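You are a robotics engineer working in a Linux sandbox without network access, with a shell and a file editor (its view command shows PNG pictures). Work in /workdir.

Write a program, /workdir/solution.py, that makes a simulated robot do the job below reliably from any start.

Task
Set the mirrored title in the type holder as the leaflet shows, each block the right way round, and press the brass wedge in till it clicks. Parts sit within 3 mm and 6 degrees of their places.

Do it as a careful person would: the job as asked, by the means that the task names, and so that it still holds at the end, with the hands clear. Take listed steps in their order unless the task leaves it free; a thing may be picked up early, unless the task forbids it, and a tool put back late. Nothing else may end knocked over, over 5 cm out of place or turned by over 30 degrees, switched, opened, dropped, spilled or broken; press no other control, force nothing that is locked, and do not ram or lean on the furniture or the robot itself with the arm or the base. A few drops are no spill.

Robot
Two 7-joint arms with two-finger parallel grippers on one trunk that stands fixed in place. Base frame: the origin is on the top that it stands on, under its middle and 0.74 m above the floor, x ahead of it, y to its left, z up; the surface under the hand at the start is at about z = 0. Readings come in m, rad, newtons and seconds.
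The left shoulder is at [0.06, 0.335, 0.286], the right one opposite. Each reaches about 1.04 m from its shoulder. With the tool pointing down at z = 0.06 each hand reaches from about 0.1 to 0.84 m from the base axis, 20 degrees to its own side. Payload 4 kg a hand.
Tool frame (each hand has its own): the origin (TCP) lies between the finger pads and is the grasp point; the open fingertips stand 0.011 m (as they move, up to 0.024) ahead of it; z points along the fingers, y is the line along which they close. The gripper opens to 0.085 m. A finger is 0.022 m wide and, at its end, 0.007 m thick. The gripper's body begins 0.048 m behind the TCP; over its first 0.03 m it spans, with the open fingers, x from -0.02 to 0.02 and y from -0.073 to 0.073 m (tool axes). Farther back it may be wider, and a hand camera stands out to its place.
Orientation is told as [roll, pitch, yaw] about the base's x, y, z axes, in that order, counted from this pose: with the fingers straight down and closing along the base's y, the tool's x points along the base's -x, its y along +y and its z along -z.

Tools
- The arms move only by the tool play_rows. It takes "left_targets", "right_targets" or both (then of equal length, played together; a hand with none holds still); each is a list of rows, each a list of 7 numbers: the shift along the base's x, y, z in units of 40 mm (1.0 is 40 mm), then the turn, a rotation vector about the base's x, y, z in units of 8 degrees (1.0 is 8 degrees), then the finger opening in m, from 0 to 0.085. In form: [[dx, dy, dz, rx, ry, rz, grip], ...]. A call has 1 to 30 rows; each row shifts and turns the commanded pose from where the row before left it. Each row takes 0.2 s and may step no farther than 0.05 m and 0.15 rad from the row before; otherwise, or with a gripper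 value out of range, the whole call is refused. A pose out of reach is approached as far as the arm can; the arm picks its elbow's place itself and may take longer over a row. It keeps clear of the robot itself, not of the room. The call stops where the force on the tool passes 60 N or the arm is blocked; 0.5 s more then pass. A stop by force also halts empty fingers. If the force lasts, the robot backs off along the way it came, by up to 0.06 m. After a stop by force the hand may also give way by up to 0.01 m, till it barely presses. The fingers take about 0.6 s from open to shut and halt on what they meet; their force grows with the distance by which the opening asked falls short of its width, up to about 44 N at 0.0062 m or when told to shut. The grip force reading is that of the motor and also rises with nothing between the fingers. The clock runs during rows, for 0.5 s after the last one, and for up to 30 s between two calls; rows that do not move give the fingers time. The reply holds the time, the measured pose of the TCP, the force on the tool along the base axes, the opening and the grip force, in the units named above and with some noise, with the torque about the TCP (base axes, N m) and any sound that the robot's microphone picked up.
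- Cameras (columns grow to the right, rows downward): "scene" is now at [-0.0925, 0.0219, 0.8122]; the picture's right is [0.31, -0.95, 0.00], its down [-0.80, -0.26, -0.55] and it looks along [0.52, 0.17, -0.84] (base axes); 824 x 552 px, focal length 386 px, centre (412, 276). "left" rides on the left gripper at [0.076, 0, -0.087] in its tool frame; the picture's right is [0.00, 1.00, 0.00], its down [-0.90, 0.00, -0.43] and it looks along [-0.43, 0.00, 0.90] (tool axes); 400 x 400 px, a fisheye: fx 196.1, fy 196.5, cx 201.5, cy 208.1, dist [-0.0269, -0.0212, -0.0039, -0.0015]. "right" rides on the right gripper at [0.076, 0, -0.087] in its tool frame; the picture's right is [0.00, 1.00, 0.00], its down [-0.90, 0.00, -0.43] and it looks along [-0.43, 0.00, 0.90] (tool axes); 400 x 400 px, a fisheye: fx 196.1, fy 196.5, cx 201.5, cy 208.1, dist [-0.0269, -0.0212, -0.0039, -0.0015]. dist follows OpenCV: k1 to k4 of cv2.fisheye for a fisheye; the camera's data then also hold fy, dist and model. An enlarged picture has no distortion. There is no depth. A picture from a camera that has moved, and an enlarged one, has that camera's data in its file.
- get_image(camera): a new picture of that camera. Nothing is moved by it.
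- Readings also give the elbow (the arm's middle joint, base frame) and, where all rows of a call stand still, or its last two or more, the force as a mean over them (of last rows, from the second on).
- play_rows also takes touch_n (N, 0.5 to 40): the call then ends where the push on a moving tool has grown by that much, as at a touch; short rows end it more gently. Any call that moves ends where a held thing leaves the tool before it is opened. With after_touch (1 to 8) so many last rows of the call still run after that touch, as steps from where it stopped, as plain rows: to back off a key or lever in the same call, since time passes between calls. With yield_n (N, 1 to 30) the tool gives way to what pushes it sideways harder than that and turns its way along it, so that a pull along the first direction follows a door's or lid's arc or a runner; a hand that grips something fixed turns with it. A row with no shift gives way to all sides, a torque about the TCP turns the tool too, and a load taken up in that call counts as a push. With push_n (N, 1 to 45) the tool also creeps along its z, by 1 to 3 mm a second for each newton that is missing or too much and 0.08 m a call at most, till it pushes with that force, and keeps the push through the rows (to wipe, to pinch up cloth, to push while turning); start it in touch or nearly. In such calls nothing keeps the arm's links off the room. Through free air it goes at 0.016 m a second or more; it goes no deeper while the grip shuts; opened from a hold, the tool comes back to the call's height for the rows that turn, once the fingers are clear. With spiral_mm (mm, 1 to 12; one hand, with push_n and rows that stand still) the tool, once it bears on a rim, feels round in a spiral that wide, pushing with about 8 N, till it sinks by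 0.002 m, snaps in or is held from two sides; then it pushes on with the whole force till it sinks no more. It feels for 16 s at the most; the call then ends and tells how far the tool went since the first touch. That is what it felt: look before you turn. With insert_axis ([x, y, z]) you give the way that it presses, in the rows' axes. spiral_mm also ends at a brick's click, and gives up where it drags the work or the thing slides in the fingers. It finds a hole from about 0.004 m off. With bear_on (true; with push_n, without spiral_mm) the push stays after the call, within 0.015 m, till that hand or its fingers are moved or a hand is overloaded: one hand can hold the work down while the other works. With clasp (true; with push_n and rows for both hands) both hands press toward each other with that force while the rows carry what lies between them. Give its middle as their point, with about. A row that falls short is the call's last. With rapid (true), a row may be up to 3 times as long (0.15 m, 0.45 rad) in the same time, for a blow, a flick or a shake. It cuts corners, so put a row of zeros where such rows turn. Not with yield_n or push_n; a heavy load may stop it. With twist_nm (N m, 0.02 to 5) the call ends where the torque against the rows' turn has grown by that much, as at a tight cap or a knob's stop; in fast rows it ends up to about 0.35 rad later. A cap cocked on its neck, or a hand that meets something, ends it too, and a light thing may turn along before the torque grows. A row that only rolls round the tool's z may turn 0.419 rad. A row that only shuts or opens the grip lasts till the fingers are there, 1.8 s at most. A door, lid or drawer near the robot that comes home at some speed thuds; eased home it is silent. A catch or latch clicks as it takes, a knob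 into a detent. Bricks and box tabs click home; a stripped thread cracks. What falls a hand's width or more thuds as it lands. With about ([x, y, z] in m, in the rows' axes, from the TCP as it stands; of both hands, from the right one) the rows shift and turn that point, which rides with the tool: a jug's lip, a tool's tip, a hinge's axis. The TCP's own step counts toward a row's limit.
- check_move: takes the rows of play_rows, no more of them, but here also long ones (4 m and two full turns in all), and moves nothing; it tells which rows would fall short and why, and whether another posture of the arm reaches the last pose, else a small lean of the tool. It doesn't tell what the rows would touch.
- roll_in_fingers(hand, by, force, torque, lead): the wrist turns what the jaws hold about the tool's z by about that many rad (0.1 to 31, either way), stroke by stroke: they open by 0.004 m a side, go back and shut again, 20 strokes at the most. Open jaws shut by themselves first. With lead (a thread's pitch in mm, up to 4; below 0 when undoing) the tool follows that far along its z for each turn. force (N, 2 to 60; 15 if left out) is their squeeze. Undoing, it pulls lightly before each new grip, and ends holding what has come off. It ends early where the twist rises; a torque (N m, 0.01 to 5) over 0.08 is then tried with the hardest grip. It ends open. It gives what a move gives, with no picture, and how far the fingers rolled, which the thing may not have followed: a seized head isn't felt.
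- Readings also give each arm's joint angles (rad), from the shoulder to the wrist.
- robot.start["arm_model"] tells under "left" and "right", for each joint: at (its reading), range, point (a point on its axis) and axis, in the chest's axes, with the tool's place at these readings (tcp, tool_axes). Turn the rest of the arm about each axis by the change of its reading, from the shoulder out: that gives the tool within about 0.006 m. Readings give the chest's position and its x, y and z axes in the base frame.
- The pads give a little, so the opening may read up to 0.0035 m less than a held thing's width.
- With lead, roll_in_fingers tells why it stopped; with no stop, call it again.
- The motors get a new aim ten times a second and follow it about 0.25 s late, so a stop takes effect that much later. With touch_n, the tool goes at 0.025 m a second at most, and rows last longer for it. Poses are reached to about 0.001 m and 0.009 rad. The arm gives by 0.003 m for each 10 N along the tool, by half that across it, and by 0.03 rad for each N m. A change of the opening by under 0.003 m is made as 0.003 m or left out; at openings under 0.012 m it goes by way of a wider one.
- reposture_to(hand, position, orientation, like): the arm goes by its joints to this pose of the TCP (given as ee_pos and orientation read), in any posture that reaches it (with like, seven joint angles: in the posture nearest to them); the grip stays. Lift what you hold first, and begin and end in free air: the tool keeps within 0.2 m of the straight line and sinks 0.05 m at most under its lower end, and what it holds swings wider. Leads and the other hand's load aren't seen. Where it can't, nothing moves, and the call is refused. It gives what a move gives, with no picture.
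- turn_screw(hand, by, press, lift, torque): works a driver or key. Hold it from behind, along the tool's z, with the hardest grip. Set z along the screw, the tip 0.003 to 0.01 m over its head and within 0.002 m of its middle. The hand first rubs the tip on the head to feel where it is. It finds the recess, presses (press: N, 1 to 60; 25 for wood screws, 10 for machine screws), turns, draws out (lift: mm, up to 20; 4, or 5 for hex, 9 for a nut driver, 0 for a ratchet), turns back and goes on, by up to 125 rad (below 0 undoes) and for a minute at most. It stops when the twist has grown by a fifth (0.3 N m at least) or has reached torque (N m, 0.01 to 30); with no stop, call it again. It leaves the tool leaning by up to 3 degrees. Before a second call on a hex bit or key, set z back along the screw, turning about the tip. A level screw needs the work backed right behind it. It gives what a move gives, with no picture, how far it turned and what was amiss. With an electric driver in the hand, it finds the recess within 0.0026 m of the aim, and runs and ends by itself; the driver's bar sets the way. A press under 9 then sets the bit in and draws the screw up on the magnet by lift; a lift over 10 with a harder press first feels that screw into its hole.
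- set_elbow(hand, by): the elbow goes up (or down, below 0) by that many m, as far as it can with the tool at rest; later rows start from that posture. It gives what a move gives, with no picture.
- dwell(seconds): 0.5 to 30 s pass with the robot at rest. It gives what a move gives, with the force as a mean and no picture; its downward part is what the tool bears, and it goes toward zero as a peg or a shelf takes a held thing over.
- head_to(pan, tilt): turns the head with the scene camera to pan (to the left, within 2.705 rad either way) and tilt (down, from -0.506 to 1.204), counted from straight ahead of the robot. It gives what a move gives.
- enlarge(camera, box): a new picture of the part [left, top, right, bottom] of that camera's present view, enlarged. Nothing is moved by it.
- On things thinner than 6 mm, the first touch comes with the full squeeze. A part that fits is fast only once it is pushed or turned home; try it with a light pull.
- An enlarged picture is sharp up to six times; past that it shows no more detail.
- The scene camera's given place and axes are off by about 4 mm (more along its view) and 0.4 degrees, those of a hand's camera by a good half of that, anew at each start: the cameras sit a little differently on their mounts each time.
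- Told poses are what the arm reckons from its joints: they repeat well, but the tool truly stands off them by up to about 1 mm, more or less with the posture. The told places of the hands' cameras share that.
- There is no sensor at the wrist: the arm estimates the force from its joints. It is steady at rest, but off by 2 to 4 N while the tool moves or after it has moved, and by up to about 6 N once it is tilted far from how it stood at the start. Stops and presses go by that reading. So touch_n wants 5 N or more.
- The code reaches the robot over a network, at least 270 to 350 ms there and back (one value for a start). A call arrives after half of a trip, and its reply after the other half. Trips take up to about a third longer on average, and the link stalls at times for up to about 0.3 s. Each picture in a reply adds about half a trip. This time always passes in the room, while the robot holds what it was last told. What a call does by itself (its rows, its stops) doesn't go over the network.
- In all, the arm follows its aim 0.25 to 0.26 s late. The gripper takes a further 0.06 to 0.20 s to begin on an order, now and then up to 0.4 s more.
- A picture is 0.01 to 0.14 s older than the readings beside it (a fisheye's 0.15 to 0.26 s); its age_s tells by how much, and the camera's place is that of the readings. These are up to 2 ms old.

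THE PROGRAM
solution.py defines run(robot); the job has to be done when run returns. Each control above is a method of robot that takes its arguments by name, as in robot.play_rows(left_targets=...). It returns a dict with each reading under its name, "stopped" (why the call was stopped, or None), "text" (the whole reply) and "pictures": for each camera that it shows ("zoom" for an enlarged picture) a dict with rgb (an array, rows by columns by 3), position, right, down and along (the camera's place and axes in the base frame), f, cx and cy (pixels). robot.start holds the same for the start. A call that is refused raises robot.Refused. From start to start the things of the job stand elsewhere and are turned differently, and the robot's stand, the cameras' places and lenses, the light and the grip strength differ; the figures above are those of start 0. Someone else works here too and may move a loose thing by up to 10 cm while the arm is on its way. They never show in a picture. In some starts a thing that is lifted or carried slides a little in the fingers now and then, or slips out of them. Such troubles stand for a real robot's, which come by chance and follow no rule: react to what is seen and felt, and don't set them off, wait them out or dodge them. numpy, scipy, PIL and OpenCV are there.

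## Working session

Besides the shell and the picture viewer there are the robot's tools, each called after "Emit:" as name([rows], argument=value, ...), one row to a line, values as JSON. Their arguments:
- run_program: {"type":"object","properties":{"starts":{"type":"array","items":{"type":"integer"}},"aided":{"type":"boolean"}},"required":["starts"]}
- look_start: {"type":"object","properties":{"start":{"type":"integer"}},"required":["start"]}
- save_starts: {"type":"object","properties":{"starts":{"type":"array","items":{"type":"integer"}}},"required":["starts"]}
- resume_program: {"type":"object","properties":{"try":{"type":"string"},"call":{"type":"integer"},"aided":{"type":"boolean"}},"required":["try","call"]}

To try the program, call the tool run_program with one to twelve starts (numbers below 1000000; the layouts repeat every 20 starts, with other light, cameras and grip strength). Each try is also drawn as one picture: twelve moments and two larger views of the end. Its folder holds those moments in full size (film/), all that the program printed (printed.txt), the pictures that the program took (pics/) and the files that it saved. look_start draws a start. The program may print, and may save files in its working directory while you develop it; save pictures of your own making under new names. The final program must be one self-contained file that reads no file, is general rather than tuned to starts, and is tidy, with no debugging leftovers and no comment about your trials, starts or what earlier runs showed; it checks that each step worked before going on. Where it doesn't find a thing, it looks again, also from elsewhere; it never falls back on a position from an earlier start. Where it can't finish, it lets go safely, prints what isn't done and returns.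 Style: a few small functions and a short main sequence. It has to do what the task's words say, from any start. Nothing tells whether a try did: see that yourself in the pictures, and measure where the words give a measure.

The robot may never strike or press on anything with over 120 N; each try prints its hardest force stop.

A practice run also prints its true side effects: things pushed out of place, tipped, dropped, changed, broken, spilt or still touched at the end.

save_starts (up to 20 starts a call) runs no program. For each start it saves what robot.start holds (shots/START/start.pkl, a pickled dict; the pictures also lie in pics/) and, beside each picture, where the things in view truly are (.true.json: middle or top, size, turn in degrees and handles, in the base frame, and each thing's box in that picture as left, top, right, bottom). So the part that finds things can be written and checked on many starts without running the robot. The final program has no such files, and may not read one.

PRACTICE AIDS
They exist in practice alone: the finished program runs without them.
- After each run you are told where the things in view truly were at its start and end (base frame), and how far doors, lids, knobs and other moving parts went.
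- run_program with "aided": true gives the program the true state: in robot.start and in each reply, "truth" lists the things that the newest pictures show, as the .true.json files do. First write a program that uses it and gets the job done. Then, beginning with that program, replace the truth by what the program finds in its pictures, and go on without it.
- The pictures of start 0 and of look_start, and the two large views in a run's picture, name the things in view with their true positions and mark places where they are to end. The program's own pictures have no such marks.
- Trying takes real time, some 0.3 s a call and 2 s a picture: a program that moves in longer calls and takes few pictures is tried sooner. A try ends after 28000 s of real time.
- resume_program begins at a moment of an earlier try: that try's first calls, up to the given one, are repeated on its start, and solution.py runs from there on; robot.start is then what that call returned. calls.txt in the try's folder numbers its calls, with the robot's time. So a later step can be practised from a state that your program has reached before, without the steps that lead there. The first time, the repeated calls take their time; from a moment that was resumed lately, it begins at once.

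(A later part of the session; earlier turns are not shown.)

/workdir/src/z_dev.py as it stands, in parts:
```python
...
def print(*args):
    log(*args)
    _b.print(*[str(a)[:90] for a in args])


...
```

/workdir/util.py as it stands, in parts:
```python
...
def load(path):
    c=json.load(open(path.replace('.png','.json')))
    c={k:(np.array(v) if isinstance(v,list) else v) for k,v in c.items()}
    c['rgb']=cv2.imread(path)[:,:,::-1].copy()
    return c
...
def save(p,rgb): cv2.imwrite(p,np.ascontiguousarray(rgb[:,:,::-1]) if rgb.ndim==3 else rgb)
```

```bash
cd /workdir && sed -n 430,850p solution.py
```

```text
                    guesses.append((scores.max(), Part(name, plane @ pose(x, y, 0, yaws[turn]))))
            yield from likeliest_first(guess for guess in guesses if guess[0] > .35)[:3]


def find_parts(view, plane, half, expected=()):
    """The upright parts on a square of a plane whose edges bear them out."""
    fits = [refine([view], guess, (4, 4, 4, 8, .1, .1)) for guess in (*spot_parts(view, plane, half), *expected)]
    found = []
    for part in likeliest_first(fit for fit in fits if fit[0] > .7):
        if all(apart(part, other) > 10 for other in found):
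            found.append(part)
    return found


def spot_lumps(views, name, place, known):
    """The middles of the unknown lumps round a place that have a part's colour in all views, the nearest first."""
    points = np.mgrid[-90:91:2, -90:91:2, 2:94:2].transpose(1, 2, 3, 0) + [*place[:2, 3], 0]
    weights, level, thinnest, join = (BRASS, .43, 3, 20) if name == "wedge" else (WOOD + INK / 2, .23, 4, 1)
    coloured, explained = True, 0
    for view in views:
        pixels = view.pixels(np.eye(4), points.reshape(len(points), -1, 3))
        coloured &= view.contrast(pixels, weights) > level
        explained += cv2.remap(view.covered(known, 1.5), np.float32(pixels), None, cv2.INTER_NEAREST)
    solid = (coloured & ((explained < 2) | (name == "wedge"))).reshape(points.shape[:3])
    solid = ndimage.binary_opening(solid, np.ones((thinnest, thinnest, thinnest + 1)))
    labels, count = ndimage.label(ndimage.maximum_filter(solid, join))       # glare may split the wedge
    lumps = [points[solid & (labels == label)] for label in range(1, count + 1)]
    middles = [pose(*lump.mean(0)) for lump in lumps if len(lump) > 5 * thinnest ** 3]
    return sorted(middles, key=partial(distance, place))[:3]


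def inked(views, part):
    """From -1 to 1, how well the views bear out ink where a block's letter should show."""
    points = np.array([(*point, BODY + 2) for line in STROKES.get(part.name, ()) for point in line])
    shares = [np.mean(view.contrast(view.pixels(part.pose, [points * [.9, .9, 1]]), INK) > .2)
              for view in views if len(points) and view.eye(part.pose)[2] > BODY]
    return 2 * np.mean(shares) - 1 if shares else 0


def fit_lump(views, name, lump):
    """The ways in which a part of this name, resting on any face, explains a lump; the likeliest first."""
    x, y, z = lump[:3, 3]
    guesses = [around(name, pose(x, y, np.clip(z, height_on(name, face) / 2 + 3, 46), yaw) @ face)
               for yaw in range(0, 360, 24) for face in FACES]
    fits = [refine(views, guess, (5, 5, 8, 15, 12, 12)) for guess in guesses]
    fits += [refine(views, Part(name, part.pose @ pose(share * SIZE[name][0])), (5, 5, 8, 15, 12, 12))
             for part in likeliest_first(fits)[:6] for share in (-.3, -.15, .15, .3)]
    return likeliest_first((score + .2 * inked(views, part), part) for score, part in fits if score > .55)


def spot_holders(view):
    """Rough poses of dark, even plates of the holder's size on the bench, the likeliest first; either end may be +x."""
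    plane, half, step = pose(350, 100), 450, 3
    colours, shown = view.flat(raised(plane, 12), half, step)
    light = colours @ LIGHT
    x, y = abs(np.mgrid[-120:121:step, -120:121:step][::-1])
    plate, margin = (x < 79) & (y < 57), (x < 96) & (y < 74) & ((x > 83) | (y > 61))
    kernels = (turned(np.float32(margin / margin.sum() - plate / plate.sum()), yaw) for yaw in range(0, 180, 3))
    scores = np.array([cv2.filter2D(light, -1, kernel - kernel.mean()) for kernel in kernels])
    best = scores.max(0) * cv2.erode(np.uint8(shown), np.ones((41, 41)))
    guesses = []
    for row, column in np.argwhere((best > .2) & (best == cv2.dilate(best, np.ones((21, 21))))):
        guess = plane @ pose(step * column - half, step * row - half, 0, 3 * scores[:, row, column].argmax())
        unevenness = np.std(view.flat(raised(guess, 12), 45, step)[0] @ LIGHT)
        guesses.append((best[row, column] - 2 * unevenness, guess))
    return likeliest_first(guesses)[:3]


def fit_holder(view, guess):
    """The holder's pose near a rough guess, or None."""
    values = fit([view], holder_edges, lambda values: [guess @ pose(*values)], (10, 10, 8, 3, .3, .3), WIDE)
    ends = [guess @ pose(*values) @ pose(yaw=yaw) for yaw in (0, 180)]
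    joined = [support(view, lambda eye: middle_rail_edges(-52, -41, eye), end) for end in ends]
    holder = ends[np.argmax(joined)]
    return holder if max(joined) > min(joined) + .25 and support(view, holder_edges, holder) > .45 else None


def calibrate(views, holder, spread):
    """The holder's pose, free within spread, and the correction of a camera's mount that fit its views of it."""
    def frames(values):
        return [view.pose @ inv(view.pose @ pose(*values[6:])) @ holder @ pose(*values[:6]) for view in views]

    def score(values):
        return np.mean([support(view, holder_edges, frame) for view, frame in zip(views, frames(values))])

    starts = product((0, -11, 11), repeat=2)       # a single start may settle on the edge of the next rail
    values = max((fit(views, holder_edges, frames, (*spread, 5, 5, 8, .4, .4, .4), WIDE, start) for start in starts),
                 key=score)
    if score(values) < .65:
        raise Trouble("the holder does not show clearly")
    return holder @ pose(*values[:6]), pose(*values[6:])


def white_balance(views):
    """The gains that turn the bench grey, which makes up most of the brighter half of these views."""
    colours = np.vstack([view.rgb.reshape(-1, 3) for view in views])
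    bench = np.median(colours[colours @ LIGHT >= np.median(colours @ LIGHT)], axis=0)
    return bench.mean() / bench


def square(plane, half):
    """Rows of points, 2 mm apart, on a square of a plane."""
    return apply(plane, np.mgrid[-half:half + 1:2, -half:half + 1:2, 0:1].T[0])


def blank_spots(view, plane, radius, ignored):
    """Places on a plane with nothing but even colour round them, the nearest to its origin first."""
    disc = cv2.getStructuringElement(cv2.MORPH_ELLIPSE, (radius + 1, radius + 1))
    blank = cv2.erode(np.uint8(view.clutter(square(plane, 180), ignored, 10) < .5), disc, borderValue=0)
    return [plane @ pose(x, y) for y, x in sorted(10 * np.argwhere(blank[::5, ::5]) - 180, key=norm)]


def way_out(view, part, holder, headings):
    """The shift along one heading's x that slides a part over the least clutter to a place with room round it."""
    centre = middle(part)
    level = square(pose(*centre[:3, 3]), 200)
    clutter = view.clutter(level + [0, 0, 3], [part], 1.5)
    under, beside = (cv2.filter2D(clutter, -1, np.float32(gaps(centre, np.add(SIZE[part.name], grown), level) == 0))
                     for grown in (-8, 28))

    def cost(shift):
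        x, y, _ = np.int32(np.linspace(0 * shift, shift, 30) / 2 + 100.5).T
        toward_leaflet = max(0, apply(inv(holder), centre[:3, 3] + shift)[1] - 40)
        return 6 * under[y, x].max() + beside[y[-1], x[-1]] + norm(shift) / 2 + 2 * toward_leaflet

    return min((length * heading[:3, 0] for heading in headings for length in range(25, 151, 25)), key=cost)


# ---------------------------------------------------------------- the robot
# A hand's frame has its origin between the fingertips, z back along the fingers, y along their
# closing; its camera is on the -x side.

TCP = pose(z=24)
WRIST = pose(z=333.5)
FEET = (60, 330), (60, -330), (0, 0)
REACH = 255, 715                   # least and greatest distance from shoulder to wrist
TRAVEL = 53                        # fingertip height at which a held part clears all others
LOOKOUT = 110                      # and at which the open hand clears them however they lie
PARKED = {"left": (75, 280), "right": (30, 480)}    # bearing from the shoulder, and height


def above(hand):
    """The pose over a grip in which the hand and its load are clear of all parts."""
    return raised(hand, max(TRAVEL - hand[2, 3], 32 + lean_of(hand)))


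class Camera:
    def __init__(self, robot, name, picture, carrier=lambda: np.eye(4)):
        self.robot, self.name, self.lens, self.carrier = robot, name, picture, carrier
        self.mount = inv(carrier()) @ camera_pose(picture)
        self.fix, self.gains = np.eye(4), 1

    def calibrate(self, views, holder, spread):
        """Learn the mount and the colour cast from views of the holder; returns its pose, free within spread."""
        holder, fix = calibrate(views, holder, spread)
        self.fix, self.gains = self.fix @ fix, self.gains * white_balance(views)
        return holder

    def look(self, frame, half):
        """An enlarged view of what lies within half of a frame's origin."""
        eye = self.carrier() @ self.mount
        seen = (inv(eye) @ frame)[:3, 3]
        off_axis = max(norm(seen[:2]), 1e-6)
        spread = np.arctan2(off_axis, seen[2]) if "dist" in self.lens else off_axis / max(seen[2], 1)
        centre = [self.lens["cx"], self.lens["cy"]] + self.lens["f"] * spread * seen[:2] / off_axis
        size, margin = self.lens["rgb"].shape[1::-1], self.lens["f"] * half / norm(seen)
        low, high = np.clip([centre - margin, centre + margin], 0, size)
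        if min(high - low) < 10:
            raise Trouble(f"the {self.name} camera cannot see the place")
        reply = self.robot.enlarge(camera=self.name, box=[int(value) for value in (*low, *high)])
        return View({**reply["pictures"]["zoom"], "position": eye[:3, 3] / 1000}, self.fix, self.gains)


class Arm:
    def __init__(self, robot, side):
        self.robot, self.side, self.sign = robot, side, 1 if side == "left" else -1
        self.shoulder = np.array([60, 330 * self.sign, 286])
        bearing, height = PARKED[side]
        self.home = pose(*self.shoulder[:2], height, bearing) @ pose(x=290, yaw=180)
        self.note(robot.start)
        self.aim, self.opening = self.hand, 85
        self.taken_at = None
        self.camera = Camera(robot, side, robot.start["pictures"][side], lambda: self.hand)

    def note(self, reply):
        roll, pitch, yaw = np.degrees(reply[f"{self.side}_orientation"])
        self.hand = pose(*1000 * np.array(reply[f"{self.side}_ee_pos"]), yaw, pitch, roll) @ inv(TCP)
        self.gap = 1000 * reply[f"{self.side}_opening"]
        self.elbow = 1000 * np.array(reply[f"{self.side}_elbow"]) - self.shoulder

    def to_wrist(self, hand):
        return (hand @ WRIST)[:3, 3] - self.shoulder

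    def bearing(self, hand):
        x, y, _ = self.to_wrist(hand)
        return np.degrees(np.arctan2(y, x))

    def twist(self, hand):
        """The hand's turn against the arm, 0 to 360; the last joint cannot pass through 0."""
        return (yaw_of(upright(hand)) - self.bearing(hand)) % 360

    def outward(self, hand):
        """The level direction across the arm, to its own side."""
        return self.sign * pose(yaw=self.bearing(hand))[:3, 1]

    def reaches(self, hand):
        """Whether a pose is in reach, without an outward lean that would swing the elbow out."""
        return (REACH[0] < norm(self.to_wrist(hand)) < REACH[1] and 25 < self.twist(hand) < 335
                and self.outward(hand) @ hand[:3, 2] < .6 * (hand[2, 2] - .48))

    def tuck_elbow(self):
        """Raise an elbow that has drifted outward, where it could meet the room."""
        for _ in range(3):
            if self.elbow @ self.outward(self.hand) > 75:
                with suppress(self.robot.Refused):
                    self.note(self.robot.set_elbow(hand=self.side, by=.2))

    def path(self, start, goal, step=30, turn=7.5):
        """Poses on a way that curves round the shoulder."""
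        ends = []
        for end in start, goal:
            x, y, z = end[:3, 3] - self.shoulder
            ends.append([np.hypot(x, y), z, np.degrees(np.arctan2(y, x)), self.twist(end) + self.bearing(end),
                         *turn_between(upright(end), end)])
        _, _, swing, spin, *tilt = abs(np.subtract(*ends))
        count = np.ceil(max(1, distance(start, goal) / step, (max(spin, 2 * swing) + norm(tilt)) / turn))
        poses = []
        for radius, z, bearing, yaw, *lean in np.linspace(*ends, int(count) + 1)[1:]:
            hand = pose(*self.shoulder, bearing) @ pose(radius, 0, z, yaw - bearing)
            hand[:3, :3] = Rotation.from_rotvec(lean, degrees=True).as_matrix() @ hand[:3, :3]
            poses.append(hand)
        return poses

    def route(self, goals, *limits):
        return [hand for start, goal in zip([self.aim, *goals], goals) for hand in self.path(start, goal, *limits)]

    def rows(self, poses):
        tcps = [hand @ TCP for hand in [self.aim] + poses]
        return {f"{self.side}_targets": [[*map(float, (b - a)[:3, 3] / 40), *map(float, turn_between(a, b) / 8),
                                          self.opening / 1000] for a, b in zip(tcps, tcps[1:])]}

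    def can_pass(self, *goals):
        """Whether the robot finds the way through these poses in reach and clear of itself."""
        try:
            return "fall short" not in self.robot.check_move(**self.rows(self.route(goals, 200, 60)))["text"]
        except self.robot.Refused:
            return False

    def play(self, poses, **options):
        """Go through poses and return the reply; the commanded pose is kept track of in aim."""
        for first in range(0, len(poses), 20):
            piece = poses[first:first + 20]
            if not near(self.aim, piece[-1], 60, 20):
                self.tuck_elbow()
            reply = self.robot.play_rows(**self.rows(piece), **options)
            self.note(reply)
            if reply["stopped"] or distance(self.hand, piece[-1]) > 5:
                self.aim = self.hand
                break
            self.aim = piece[-1]
        return reply

    def move(self, goal):
        """Go through free air and come to rest."""
        for _ in range(3):
            stopped = self.play(self.route([goal]) + [goal, goal])["stopped"]
            if stopped:
                raise Trouble(stopped)
            if distance(self.hand, goal) < 2:
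                self.aim = blend(self.aim, self.hand, .3)
                return
            self.aim = self.hand
        raise Trouble(f"the {self.side} hand does not get there")

    def lift(self):
        self.move(above(self.aim))

    def rise(self):
        """Go straight up to the lookout's height, or as far as the arm gets."""
        if self.aim[2, 3] < LOOKOUT:
            self.play(self.route([raised(self.aim, LOOKOUT - self.aim[2, 3])]))

    def feel(self, goal, force=6, step=2):
        """Go straight toward a pose till the hand meets something; returns the reply."""
        start = self.aim
        reply = self.play(straight(start, goal, step), touch_n=force)
        way = (goal - start)[:3, 3]
        if reply["stopped"]:
            self.aim = blend(start, goal, (self.hand - start)[:3, 3] @ way / (way @ way))
        return reply

    def slide(self, by):
        goal = pose(*by) @ self.aim
        self.play(straight(self.aim, goal, 1) + [goal])

    def set_opening(self, opening):
        self.opening = opening
        self.play([self.aim] * 4)

    def holds(self):
        return self.taken_at is not None and self.gap > self.opening + 2.5

    def release(self):
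        self.set_opening(self.gap + 8)
        self.taken_at = None
        self.lift()

    def put_down(self, hand):
        """Carry the load to above a pose, lower it till it stands and let go."""
        self.move(above(hand))
        self.move(raised(hand, 20))
        self.feel(raised(hand, -8))
        self.release()

    def let_go(self):
        """Put a load back where it was taken and rise clear of the parts; returns where to look for the load."""
        self.rise()
        if self.holds():
            self.put_down(self.taken_at)
        came_from, self.taken_at = self.hand if self.taken_at is None else self.taken_at, None
        return blend(self.hand, came_from, 45 / max(45, distance(self.hand, came_from)))

    def lookout(self, place):
        """The upright pose in reach that is nearest to above a place, with the camera on the far side."""
        over = pose(*place[:2, 3])
        radius = np.clip(norm(self.to_wrist(over)[:2]), 270, 660)
        return pose(*self.shoulder[:2], LOOKOUT, self.bearing(over)) @ pose(radius, yaw=180)

    def views_round(self, place, turn):
        """Three views of a place, the hand turning by this much between them."""
        hands = [self.lookout(place) @ pose(yaw=yaw) for yaw in (-turn, 0, turn)]
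        self.opening, views = 85, []
        if level_distance(hands[0], place) > 150 or not self.can_pass(*hands):
            raise Trouble(f"the {self.side} hand cannot get near the place")
        for hand in hands:
            self.move(hand)
            views.append(self.camera.look(pose(*place[:2, 3], 15), 95))
        return views

    def park(self):
        """Take the hand out of the other's way and out of the head's view."""
        try:
            if not near(self.hand, self.home, 20, 10):
                self.move(self.home)
                self.tuck_elbow()
        except Trouble:
            self.rise()
            self.straighten()

    def straighten(self):
        """Park by the joints, from any posture, with the elbow up."""
        like = np.radians([-self.sign * PARKED[self.side][0], 0, 0, 95, 0, 85, 0])
        self.note(self.robot.reposture_to(hand=self.side, position=list((self.home @ TCP)[:3, 3] / 1000),
                                          orientation=[0, 0, np.radians(yaw_of(self.home))], like=list(like)))
        self.aim = self.hand


# ---------------------------------------------------------------- choosing grips
# A grip is the pose of the hand in the frame of the part that it holds.

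Move = namedtuple("Move", "kind arm part grip target")      # kind: "set", "shift", "drag" or "push"


def setting_grips(name):
    """Upright grips on a block's ends that stay above the rails and leave the side toward its left neighbour free."""
    return [pose(max(0, 12 - SIZE[name][0] / 2), 0, 12.5, yaw) for yaw in (180, 0)]


def shifting_grips(name):
    """Grips from all round a part that stay clear of the bench on each face that it can be set down on."""
    half = np.array(SIZE[name]) / 2
    for across, angle, yaw in product((pose(), pose(yaw=90), pose(roll=90)), range(0, 360, 15), (180, 0)):
        grip = across @ pose(pitch=angle) @ pose(yaw=yaw)
        back = grip[:3, 2].round(3)
        depth = np.maximum(.6 * half - 6, 2.5 - half + 11 * np.sqrt(1 - back ** 2))
        grip[:3, 3] = np.sign(back) * (abs(back) > .6) * depth + [0, 0, half[2]]
        if span(name, grip) < 70:
            yield grip


def ways_round(part):
    return [part, Part(part.name, part.pose @ pose(yaw=180))] if part.name in EITHER_WAY else [part]


def span(name, grip):
    """A part's size along the closing of the fingers."""
    return round(abs(grip[:3, 1]) @ SIZE[name], 1)


def crowding(place):
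    """From 0 upward, how close a place is to the feet of the arms and of the head."""
    return max(0, *(220 - level_distance(place, pose(*foot)) for foot in FEET)) / 20


def awkwardness(move):
    """Grows with the hand's lean and with a tight spot to set down on; the worst is to squeeze a block's letter."""
    on_letter = move.part.name != "wedge" and abs(move.grip[2, 1]) > .5
    lean = max(lean_of(move.part.pose @ move.grip), lean_of(move.target @ move.grip))
    return on_letter, round(lean / 5 + crowding(move.target))


def repeats(move, earlier):
    """How many earlier moves had this one's grip, and how many its arm and its free spot."""
    return (sum(near(move.part.pose @ move.grip, other.part.pose @ other.grip, 8, 10) for other in earlier),
            sum(move.kind == other.kind == "shift" and move.arm is other.arm
                and level_distance(move.target, other.target) < 30 for other in earlier))


@lru_cache(None)
def hand_points(opening):
    """Points on the fingers, the knuckles, the gripper's body, the wrist and the camera."""
    points = np.array([*product(range(-11, 12, 2), opening / 2 + np.array([0, 3.5, 7]), (0, 4, 8, 14, 22)),
                       *product((-12, 0, 12), opening / 2 + np.array([0, 7, 14]), (30,)),
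                       *product((-20, 0, 20), np.linspace(0, opening / 2 + 25, 4), (40, 55, 72, 87)),
                       *product((-40, 40), (0, 20, 40), (102, 120, 140, 200, 330)),
                       *product((-92, -74, -56), (0, 20), (98,))])
    return np.vstack([points, points * [1, -1, 1]])


def room(hand, opening, others, holder):
    """How far a hand keeps from the leaflet, other parts and the bench, on which the fingertips may just land."""
```

```bash
cd /workdir && sed -n 850,1250p solution.py
```

```text
    """How far a hand keeps from the leaflet, other parts and the bench, on which the fingertips may just land."""
    points = apply(hand, hand_points(opening))
    x, y, z = apply(inv(holder), points).T
    in_channel = (abs(x) < 52) & (abs(abs(y) - TITLE[0][0]) < 14.5)
    ground = np.where(in_channel | (abs(x) > 68), FLOOR, RAIL) * (gaps(holder, PLATE, points * [1, 1, 0]) < 2)
    lowest = np.where(hand_points(opening)[:, 2] < 35, ground - 4, np.maximum(ground, 12))
    return min(min(z - lowest), min(LEAFLET_AT + .7 * z - y),
               *(gaps(middle(part), SIZE[part.name], points).min() for part in others))


# ---------------------------------------------------------------- the bench

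class Bench:
    """The robot at its bench, with what it knows of the holder and the parts."""

    def __init__(self, robot):
        self.robot = robot
        self.arms = [Arm(robot, "right"), Arm(robot, "left")]
        self.head = self.holder = self.setter = None
        self.loose, self.seated = [], []
        self.tried = []            # the moves begun for the slot in hand

    def park(self, but=None):
        for arm in self.arms:
            if arm is not but:
                arm.park()

    def measure_holder(self, rough):
        """Calibrate the hands' cameras on the holder; the first hand to reach it measures it and is the setter."""
        for arm in self.arms:
            self.park(but=arm)
            with suppress(Trouble):
                holder = arm.camera.calibrate(arm.views_round(rough, 80), rough, (8, 8, .3, 2, .1, .1))
                if not self.setter:
                    self.setter, self.holder = arm, holder

    def find_holder(self):
        for pan in (.45, 0, .9, -.45):
            for arm in self.arms:
                arm.straighten()
            self.robot.head_to(pan=pan, tilt=1.05)
            picture = self.robot.get_image(camera="scene")["pictures"]["scene"]
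            self.head = Camera(self.robot, "scene", picture)
            for guess in spot_holders(View(picture)):
                self.park()
                view = self.head.look(guess, 110)
                rough = fit_holder(view, guess)
                if rough is not None:
                    self.measure_holder(upright(raised(rough, -rough[2, 3])))
                if self.setter:
                    self.head.calibrate([view], self.holder, [.05] * 6)
                    return
        raise Stuck("the holder was not found")

    def unfilled(self, wanted):
        return [slot for slot in wanted
                if all(distance(self.holder @ slot.pose, part.pose) > 1 for part in self.seated)]

    def before_leaflet(self, place):
        return (inv(self.holder) @ place)[1, 3] < LEAFLET_AT

    def may_be_loose(self, part):
        """Whether a find is neither a picture in the leaflet, nor sunk into the holder, nor a seated part."""
        return (self.before_leaflet(part.pose) and gaps(self.holder, (*PLATE[:2], 30), middle(part)[:3, 3]) > 0
                and all(apart(part, other) > 8 for other in self.seated))

    def remember(self, parts):
        self.loose = parts + [part for part in self.loose if all(apart(part, new) > 12 for new in parts)]

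    def forget(self, part):
        self.loose = [other for other in self.loose if apart(other, part) > 8]

    def see(self, view, place, half):
        """Remember and return the loose parts that a view shows on a square of the bench."""
        plane = pose(*place[:2, 3], 3, yaw_of(self.holder))
        expected = [part for part in self.loose if distance(part.pose, plane) < half]
        found = list(filter(self.may_be_loose, find_parts(view, plane, half, expected)))
        self.remember(found)
        return found

    def survey(self, place):
        """Views from round a place, by the hand that gets nearest."""
        for arm in sorted(self.arms, key=lambda arm: level_distance(arm.lookout(place), place) // 40):
            self.park(but=arm)
            with suppress(Trouble):
                views = arm.views_round(place, 115)
                for view in views:
                    self.see(view, place, 85)
                return views
        return []

    def inspect(self, views, name, place, may_step=True):
        """Search a survey of a place for a part that may rest on any face."""
        others = [part for part in self.loose if part.name != name]
        lumps = spot_lumps(views, name, place, others + self.seated) if views else []
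        for lump in filter(self.before_leaflet, lumps):
            if may_step and level_distance(lump, place) > 30:
                return self.inspect(self.survey(lump), name, lump, may_step=False)
            parts = fit_lump(views, name, lump)
            if parts:
                self.loose = others
                return self.remember(parts[:1])

    def search(self, name, hunch):
        """Look over the bench with the head, then with the hands from a likely place outward; yields between looks."""
        yield
        self.park()
        for x, y in product((-220, -440, 0), (50, -190)):
            place = self.holder @ pose(x, y)
            self.see(self.head.look(raised(place, 15), 150), place, 135)
        yield
        places = [self.holder @ pose(x, y) for x, y in product(range(-440, 200, 110), range(-330, 150, 110))]
        for place in sorted(places, key=partial(distance, hunch)):
            self.inspect(self.survey(place), name, place)
            yield

    def find(self, name, hunch):
        for _ in self.search(name, hunch):
            parts = [part for part in self.loose if part.name == name]
            if parts:
                return parts
        raise Stuck(f"no loose {name} was found")

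    def neighbours(self, part):
        return [other for other in self.loose + self.seated if 1 < distance(other.pose, part.pose) < 200]

    def opening_for(self, arm, part, grip, margin=1.8):
        """The opening that leaves the most room to a part and to the things around it; None if there is too little."""
        hand = part.pose @ grip
        if hand[2, 2] < .6 or abs(hand[2, 1]) > .42 or not (arm.reaches(hand) and arm.reaches(above(hand))):
            return None
        width, others = span(part.name, grip), self.neighbours(part)
        best, opening = margin, None
        for extra in 14, 11, 8, 5:
            if extra / 2 > best and (left := min(extra / 2, room(hand, width + extra, others, self.holder))) > best:
                best, opening = left, width + extra
        return opening

    def stops(self, name):
        """The ways in which a part could rest on free spots of the bench; the wedge may also need its own place."""
        self.park()
        plane, radius = self.holder @ pose(-160, -30, 3), 56 if name == "wedge" else 36
        ignored, spots = [part for part in self.loose if part.name == name == "wedge"], []
        for spot in blank_spots(self.head.look(plane, 200), plane, radius, ignored):
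            if gaps(self.holder, PLATE, spot[:3, 3]) > radius and all(distance(spot, other) > 45 for other in spots):
                spots.append(spot)
        return [resting(name, spot @ pose(yaw=yaw), face)
                for spot, yaw, face in product(spots[:12], range(0, 360, 45), FACES[:5])]

    def ways(self, parts, slot):
        """The first moves of the ways in which one of these parts can get into a slot, the shortest ways first."""
        goal, stops = self.holder @ slot.pose, None
        onward = [(self.setter, grip, goal) for grip in setting_grips(slot.name) if self.setter.reaches(goal @ grip)]
        for level in range(5):
            ready = [way for part in parts for way in ways_round(part) if level or part.pose[2, 3] < RAIL - 4]
            moves = [Move("shift" if level else "set", arm, part, grip, target)
                     for (arm, grip, target), part in product(onward, ready) if self.opening_for(arm, part, grip)]
            yield from sorted(moves, key=awkwardness)
            stops = self.stops(slot.name) if stops is None else stops
            holds = {(arm, grip.tobytes()): grip for arm, grip, _ in onward}
            counts = [sum(bool(self.opening_for(arm, stop, grip)) for (arm, _), grip in holds.items())
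                      for stop in stops]
            useful = likeliest_first((count / (1 + crowding(stop.pose)), stop)
                                     for count, stop in zip(counts, stops) if count)
            stops = [stop for count, stop in zip(counts, stops) if not count]
            onward = [(arm, grip, stop.pose) for arm in self.arms for grip in shifting_grips(slot.name)
                      for stop in islice((stop for stop in useful if self.opening_for(arm, stop, grip)), 0, 12, 3)]

    def shoves(self, part, kind):
        """The moves that slide a part clear with the shut fingers: a drag on its top, or a push on its far end."""
        self.park()
        view = self.head.look(part.pose, 200)
        length, axis = max((size, i) for i, size in enumerate(SIZE[part.name]) if abs(part.pose[2, i]) < .75)
        tip = pose(*middle(part)[:3, 3], np.degrees(np.arctan2(*part.pose[1::-1, axis])))
        if kind == "drag":
            shift = way_out(view, part, self.holder, [pose(yaw=yaw) for yaw in range(0, 360, 15)])
            tip = raised(tip, height_on(part.name, part.pose) / 2)
        else:
            shift = way_out(view, part, self.holder, [tip @ pose(yaw=yaw) for yaw in (0, 8, -8, 180, 172, -172)])
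            tip, shift = tip @ pose(-(length / 2 + 15) * np.sign(shift @ tip[:3, 0])), shift + 6 * unit(shift)
        hands = [tip @ pose(yaw=yaw) for yaw in (0, 180, 30, -30, 150, -150, 60, -60, 120, -120, 90, -90)]
        rooms = [min(1, *(room(end, 0, self.neighbours(part), self.holder) for end in (hand, pose(*shift) @ hand)))
                 for hand in hands]
        for hand in likeliest_first(zip(rooms, hands)):
            yield from (Move(kind, arm, part, inv(part.pose) @ hand, pose(*shift) @ part.pose)
                        for arm in self.arms if arm.reaches(hand))

    def plan(self, parts, slot):
        """The next move toward bringing one of these parts into a slot; what has failed comes last."""
        failed = [move for move in self.tried if any(apart(move.part, part) < 10 for part in parts)]
        kinds = ("push", "drag") if slot.name == "wedge" else ("drag", "push")
        for patience in 1, 2:
            ways = self.ways(parts, slot)
            shoves = [self.shoves(parts[0], kind) for kind in sorted(kinds, key=[move.kind for move in failed].count)]
            for move in chain(ways, *shoves) if len(failed) % 5 < 3 else chain(*shoves, ways):
                take, put = move.part.pose @ move.grip, move.target @ move.grip
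                same_grip, same_spot = repeats(move, failed)
                if same_grip < 2 * patience and same_spot < patience:
                    self.park(but=move.arm)
                    if move.arm.can_pass(above(take), take, above(take), above(put), put):
                        self.tried.append(move)
                        return move
        raise Stuck(f"{slot.name} cannot be gripped")


# ---------------------------------------------------------------- handling

def look_before_taking(bench, move):
    """Bring the hand over a part and return the part as its camera shows it."""
    arm, part = move.arm, move.part
    arm.opening = span(part.name, move.grip) + 14
    arm.move(above(part.pose @ move.grip))
    view = arm.camera.look(middle(part), 66)
    there = [seen for seen in bench.see(view, part.pose, 60) if apart(seen, part) < 12]
    score, faint = refine([view], part, (2, 2, 2, 3, .5, .5))
    for seen in chain(*map(ways_round, there or [faint] * int(score > .35))):
        if seen.name == part.name and near(seen.pose, part.pose, 12, 15):
            return seen
    bench.forget(part)
    raise Trouble(f"{part.name} is no longer where it was")


def take(bench, move):
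    """Grip a part and lift it."""
    arm, part = move.arm, look_before_taking(bench, move)
    hand, width = part.pose @ move.grip, span(part.name, move.grip)
    opening = bench.opening_for(arm, part, move.grip, margin=1)
    if not opening:
        raise Trouble(f"there is no room for the fingers round {part.name}")
    bench.forget(part)
    arm.opening = opening
    arm.move(raised(hand @ pose(z=9), 9))
    if arm.feel(hand, force=8, step=3)["stopped"]:
        arm.slide((0, 0, 1))
    if distance(arm.hand, hand) < 4.5:
        arm.set_opening(width - 7)
    if abs(arm.gap - width + 1) > 3:
        arm.set_opening(opening)
        raise Trouble(f"the fingers did not get hold of {part.name}")
    arm.taken_at = arm.aim
    arm.lift()
    if not arm.holds():
        raise Trouble(f"{part.name} is not in the fingers")


def shove(move):
    """Feel down with the shut fingers and move them along the bench: pressing for a drag, just clear for a push."""
    arm, hand = move.arm, move.part.pose @ move.grip
    arm.opening = 0
    arm.move(raised(hand, 45))
    arm.feel(raised(hand, -10 if move.kind == "drag" else -3))
    if (arm.hand - hand)[2, 3] > 6:
        raise Trouble(f"something is in the way at {move.part.name}")
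    arm.slide((0, 0, -1.5 if move.kind == "drag" else 1.5))
    arm.feel(move.target @ inv(move.part.pose) @ arm.aim, force=15)


def measure_grip(arm, name, grip):
    """The grip as the hand's camera shows it."""
    held = arm.hand @ inv(grip)
    view = arm.camera.look(raised(held, 15), 55 if name == "wedge" else 30)
    fits = [refine([view], Part(name, held @ pose(x, 0, z)), (3, .5, 3, .5, .7, .5), held_edges)
            for x, z in ((0, 0), (3, 0), (-3, 0), (0, 4), (0, -4))]
    score, part = max(fits, key=lambda fit: fit[0])
    seen = inv(part.pose) @ arm.hand
    if not arm.holds() or score < .5 or distance(seen, grip) > 6:
        raise Trouble(f"{name} has slid in the fingers")
    return seen


def insert(arm, holder, slot, grip):
    """Lower the held part into its slot, push a block up to its neighbour and let go; False if it does not go in."""
    is_block = slot.name != "wedge"
    for x, y in ((0, 0), (1, 0), (-1, 0), (0, .9), (0, -.9)):
        lead = 3 + 2 * x if is_block else x
        target = holder @ pose(lead, y) @ slot.pose
        arm.move(above(target @ grip))
        grip = measure_grip(arm, slot.name, grip)
        arm.move(raised(target @ grip, 24))
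        arm.feel(raised(target @ grip, -3))
        if (arm.hand - target @ grip)[2, 3] < (2.5 if is_block else 4):
            if is_block:
                arm.slide(holder[:3, 0] * -(lead + .7))
            arm.release()
            return True
        arm.lift()
    return False


def is_seated(views, part):
    """Whether most views show a part where it is meant to be."""
    fits = [refine([view], part, (2, 2, 2, 3, 1, 1), face_edges) for view in views]
    votes = [level_distance(seen.pose, part.pose) < 2.5 and near(seen.pose, part.pose, 4.5, 5)
             for score, seen in fits if score > .5]
    return 2 * sum(votes) > len(views)


def set_part(bench, slot):
    """Bring a part into its slot, by way of free spots if need be; False if the slot is blocked."""
    placed = Part(slot.name, bench.holder @ slot.pose)
    arm, hunch = None, bench.arms[1].home      # the left arm hides the bench there from the head
    bench.tried = []
    for _ in range(30):
        try:
            if arm:
                hunch = arm.let_go()
                views = bench.survey(hunch)
                if is_seated(views, placed):
                    break
                bench.inspect(views, slot.name, hunch)
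            move = bench.plan(bench.find(slot.name, hunch), slot)
            arm = move.arm
            if move.kind in ("drag", "push"):
                shove(move)
            elif move.kind == "shift":
                take(bench, move)
                arm.put_down(move.target @ move.grip)
            else:
                take(bench, move)
                if not insert(arm, bench.holder, slot, move.grip):
                    arm.let_go()
                    return False
                if is_seated([arm.camera.look(raised(placed.pose, BODY), 55)], placed):
                    break
        except (Trouble, bench.robot.Refused) as trouble:
            print(f"{trouble}; trying again")
    else:
        raise Stuck(f"{slot.name} could not be set")
    bench.forget(placed)
    bench.seated.append(placed)
    return True


def astray(bench):
    """The parts that were seated and that a look over the holder does not show in their slots."""
    views = bench.survey(bench.holder)
    return [part for part in bench.seated if not is_seated(views, part)]


def close_rows(bench):
    """Push the blocks of each row, which a knock may have spread, back toward the left wall."""
    arm = bench.setter
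    bench.park(but=arm)
    for y, _ in TITLE:
        row = [part for part in bench.seated if abs((inv(bench.holder) @ part.pose)[1, 3] - y) < 1]
        for last in sorted(row, key=lambda part: (inv(bench.holder) @ part.pose)[0, 3])[-1:]:
            grips = [pose(WIDTHS[last.name] / 2 + 11, 0, 14, yaw) for yaw in (180, 0)]
            grip = max(grips, key=lambda grip: arm.reaches(last.pose @ grip))
            with suppress(Trouble):
                shove(Move("push", arm, Part(last.name, last.pose @ pose(18)), grip, last.pose))
            arm.rise()


def fill(bench, wanted):
    """Set the parts of these slots in their order, till a look shows them all seated."""
    for _ in range(4):
        if all(set_part(bench, slot) for slot in bench.unfilled(wanted)) and not astray(bench):
            return
        close_rows(bench)
        for part in astray(bench):
            bench.seated = [other for other in bench.seated if other is not part]
            bench.inspect(bench.survey(part.pose), part.name, part.pose)
    raise Stuck("not all parts sit right")


def press_wedge(bench):
    """Press on the wedge's middle with the shut fingers till it clicks."""
    arm = bench.setter
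    bench.park(but=arm)
    for force, yaw in product((30, 40), (90, -90)):
        hand = bench.holder @ pose(WEDGE_AT, 0, 37, yaw)
        if arm.reaches(hand) and arm.can_pass(above(hand), hand):
            arm.opening = 0
            arm.move(above(hand))
            arm.move(hand)
            reply = arm.feel(raised(hand, -24), force, step=1)
            arm.lift()
            if any(sound in reply["text"] for sound in ("snap", "click")):
                return
    raise Stuck("the wedge did not click")


def run(robot):
    bench = Bench(robot)
    *blocks, wedge = slots()
    try:
        bench.find_holder()
        fill(bench, blocks)
        fill(bench, [*blocks, wedge])
        press_wedge(bench)
        if astray(bench):
            raise Stuck("not all parts sit right")
        print("done")
    except (Trouble, Stuck, robot.Refused) as trouble:
        print(f"Not finished: {trouble}")
    for arm in bench.arms:
        with suppress(Trouble, robot.Refused):
            if arm.taken_at is not None:
                arm.let_go()
            arm.park()
```

View /workdir/runs/038_start97/film.png

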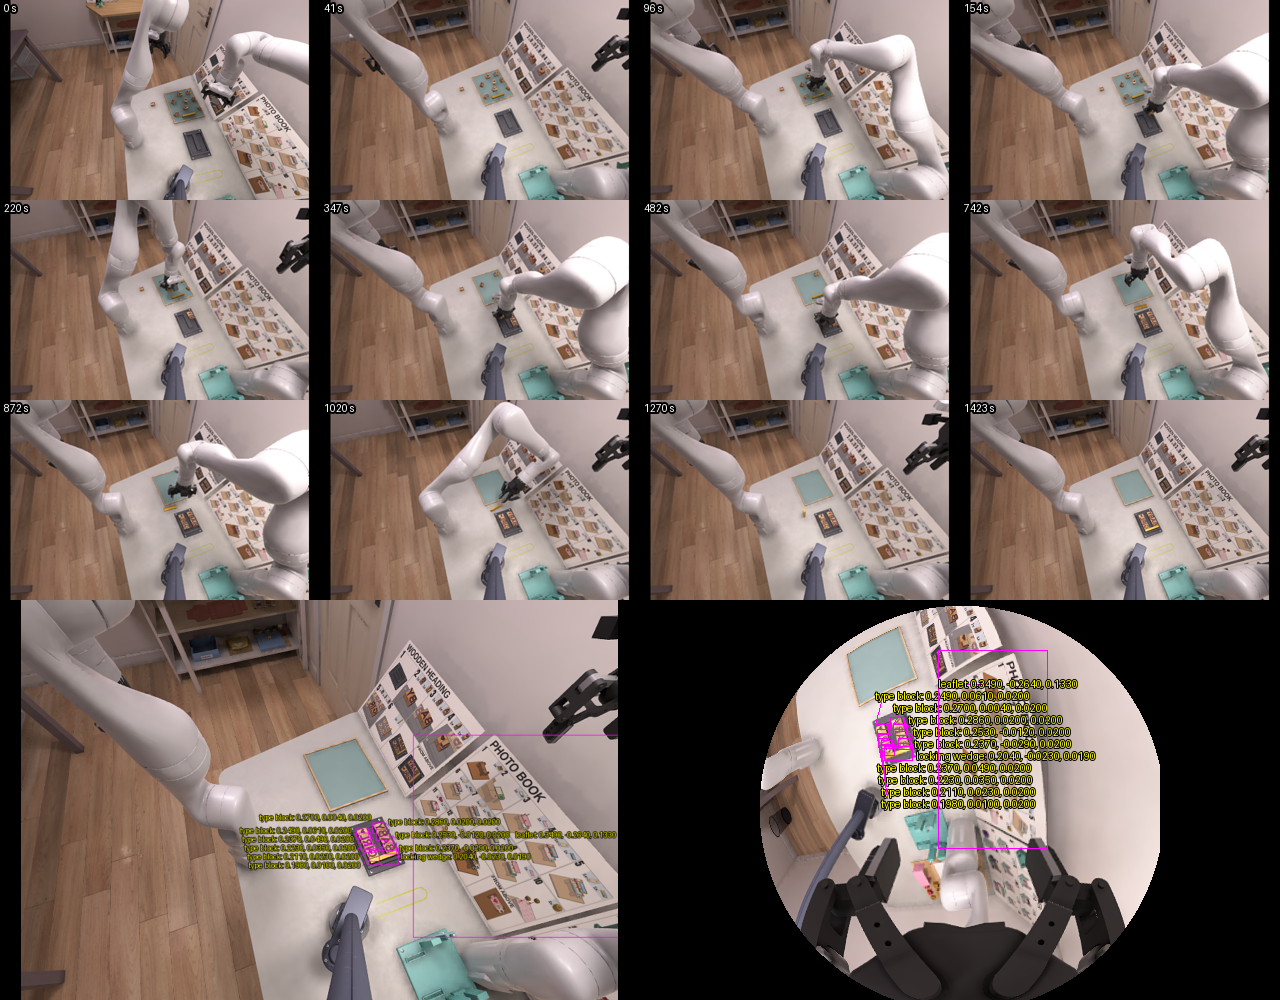

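```bash
cd /workdir && cp solution.py keep_v4.py; ls runs/038_start97; ls runs/038_start97/film; ls shots | tr '\n' ' '; for d in runs/038_start*; do echo $d $(grep -ciE "snap|click" $d/calls.txt) $(grep -ciE "thud" $d/calls.txt); done; tail -15 runs/038_start97/calls.txt | cut -c1-220
```

```text
calls.txt
film
film.png
pics
printed.txt
solution.py
00_0s.png
01_41s.png
02_96s.png
03_154s.png
04_220s.png
05_347s.png
06_482s.png
07_742s.png
08_872s.png
09_1020s.png
10_1270s.png
11_1423s.png
0 1 10 11 12 13 14 15 16 17 18 19 2 20 21 22 23 24 25 26 27 28 29 3 30 31 32 33 34 35 36 37 38 39 4 5 6 7 8 9 runs/038_start100 0 0
runs/038_start101 0 0
runs/038_start152 0 0
runs/038_start172 0 0
runs/038_start91 0 0
runs/038_start93 0 0
runs/038_start94 0 0
runs/038_start95 0 0
runs/038_start96 0 0
runs/038_start97 0 0
runs/038_start98 0 0
runs/038_start99 0 0
569 1380.7 s check_move
570 1383.2 s play_rows
571 1385.0 s play_rows
572 1390.2 s play_rows
573 1391.9 s play_rows
574 1392.2 s check_move
575 1397.1 s play_rows
576 1399.5 s play_rows
577 1399.8 s enlarge
578 1404.5 s play_rows
579 1404.9 s enlarge
580 1409.6 s play_rows
581 1409.9 s enlarge
582 1421.6 s play_rows
583 1422.9 s play_rows
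```

```bash
cd /workdir && ls runs/038_start97/pics | tail -6; cat > t24.py <<'E'
import glob,sys,json
from PIL import Image, ImageDraw
ds=sorted(glob.glob(f'runs/{sys.argv[1]}_start*'))
W=Image.new('RGB',(4*380,3*380))
for i,d in enumerate(ds):
    z=sorted(glob.glob(d+'/pics/*zoom*.png'),key=lambda p:int(p.split('/')[-1].split('_')[0]))[-2]
    im=Image.open(z).convert('RGB'); im.thumbnail((380,380)); ImageDraw.Draw(im).text((4,4),d[-8:],fill='red')
    W.paste(im,((i%4)*380,(i//4)*380))
W.save(f'ends_{sys.argv[1]}.png')
E
python3 t24.py 038; ls shots/3 shots/3/pics; python3 -c "
import json;d=json.load(open('shots/3/pics/000_scene.true.json'));print(type(d)); 
t=d if isinstance(d,list) else d.get('things',d)
print([x for x in t if 'leaflet' in str(x)])"
```

```text
635_zoom.json
635_zoom.png
637_zoom.json
637_zoom.png
640_zoom.json
640_zoom.png
shots/3:
pics
start.pkl

shots/3/pics:
000_left.json
000_left.png
000_left.true.json
000_right.json
000_right.png
000_right.true.json
000_scene.json
000_scene.png
000_scene.true.json
<class 'dict'>
[{'name': 'leaflet', 'centre': [0.582, -0.031, 0.133], 'size': [0.42, 0.193, 0.265], 'yaw': -135.0, 'tilt': 0, 'foot_top_z': [0.0, 0.265], 'box': [387, 0, 570, 221]}, {'name': 'leaflet', 'centre': [0.278, -0.335, 0.133], 'size': [0.42, 0.193, 0.265], 'yaw': -135.0, 'tilt': 0, 'foot_top_z': [0.0, 0.265], 'box': [488, 114, 771, 327]}]
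```

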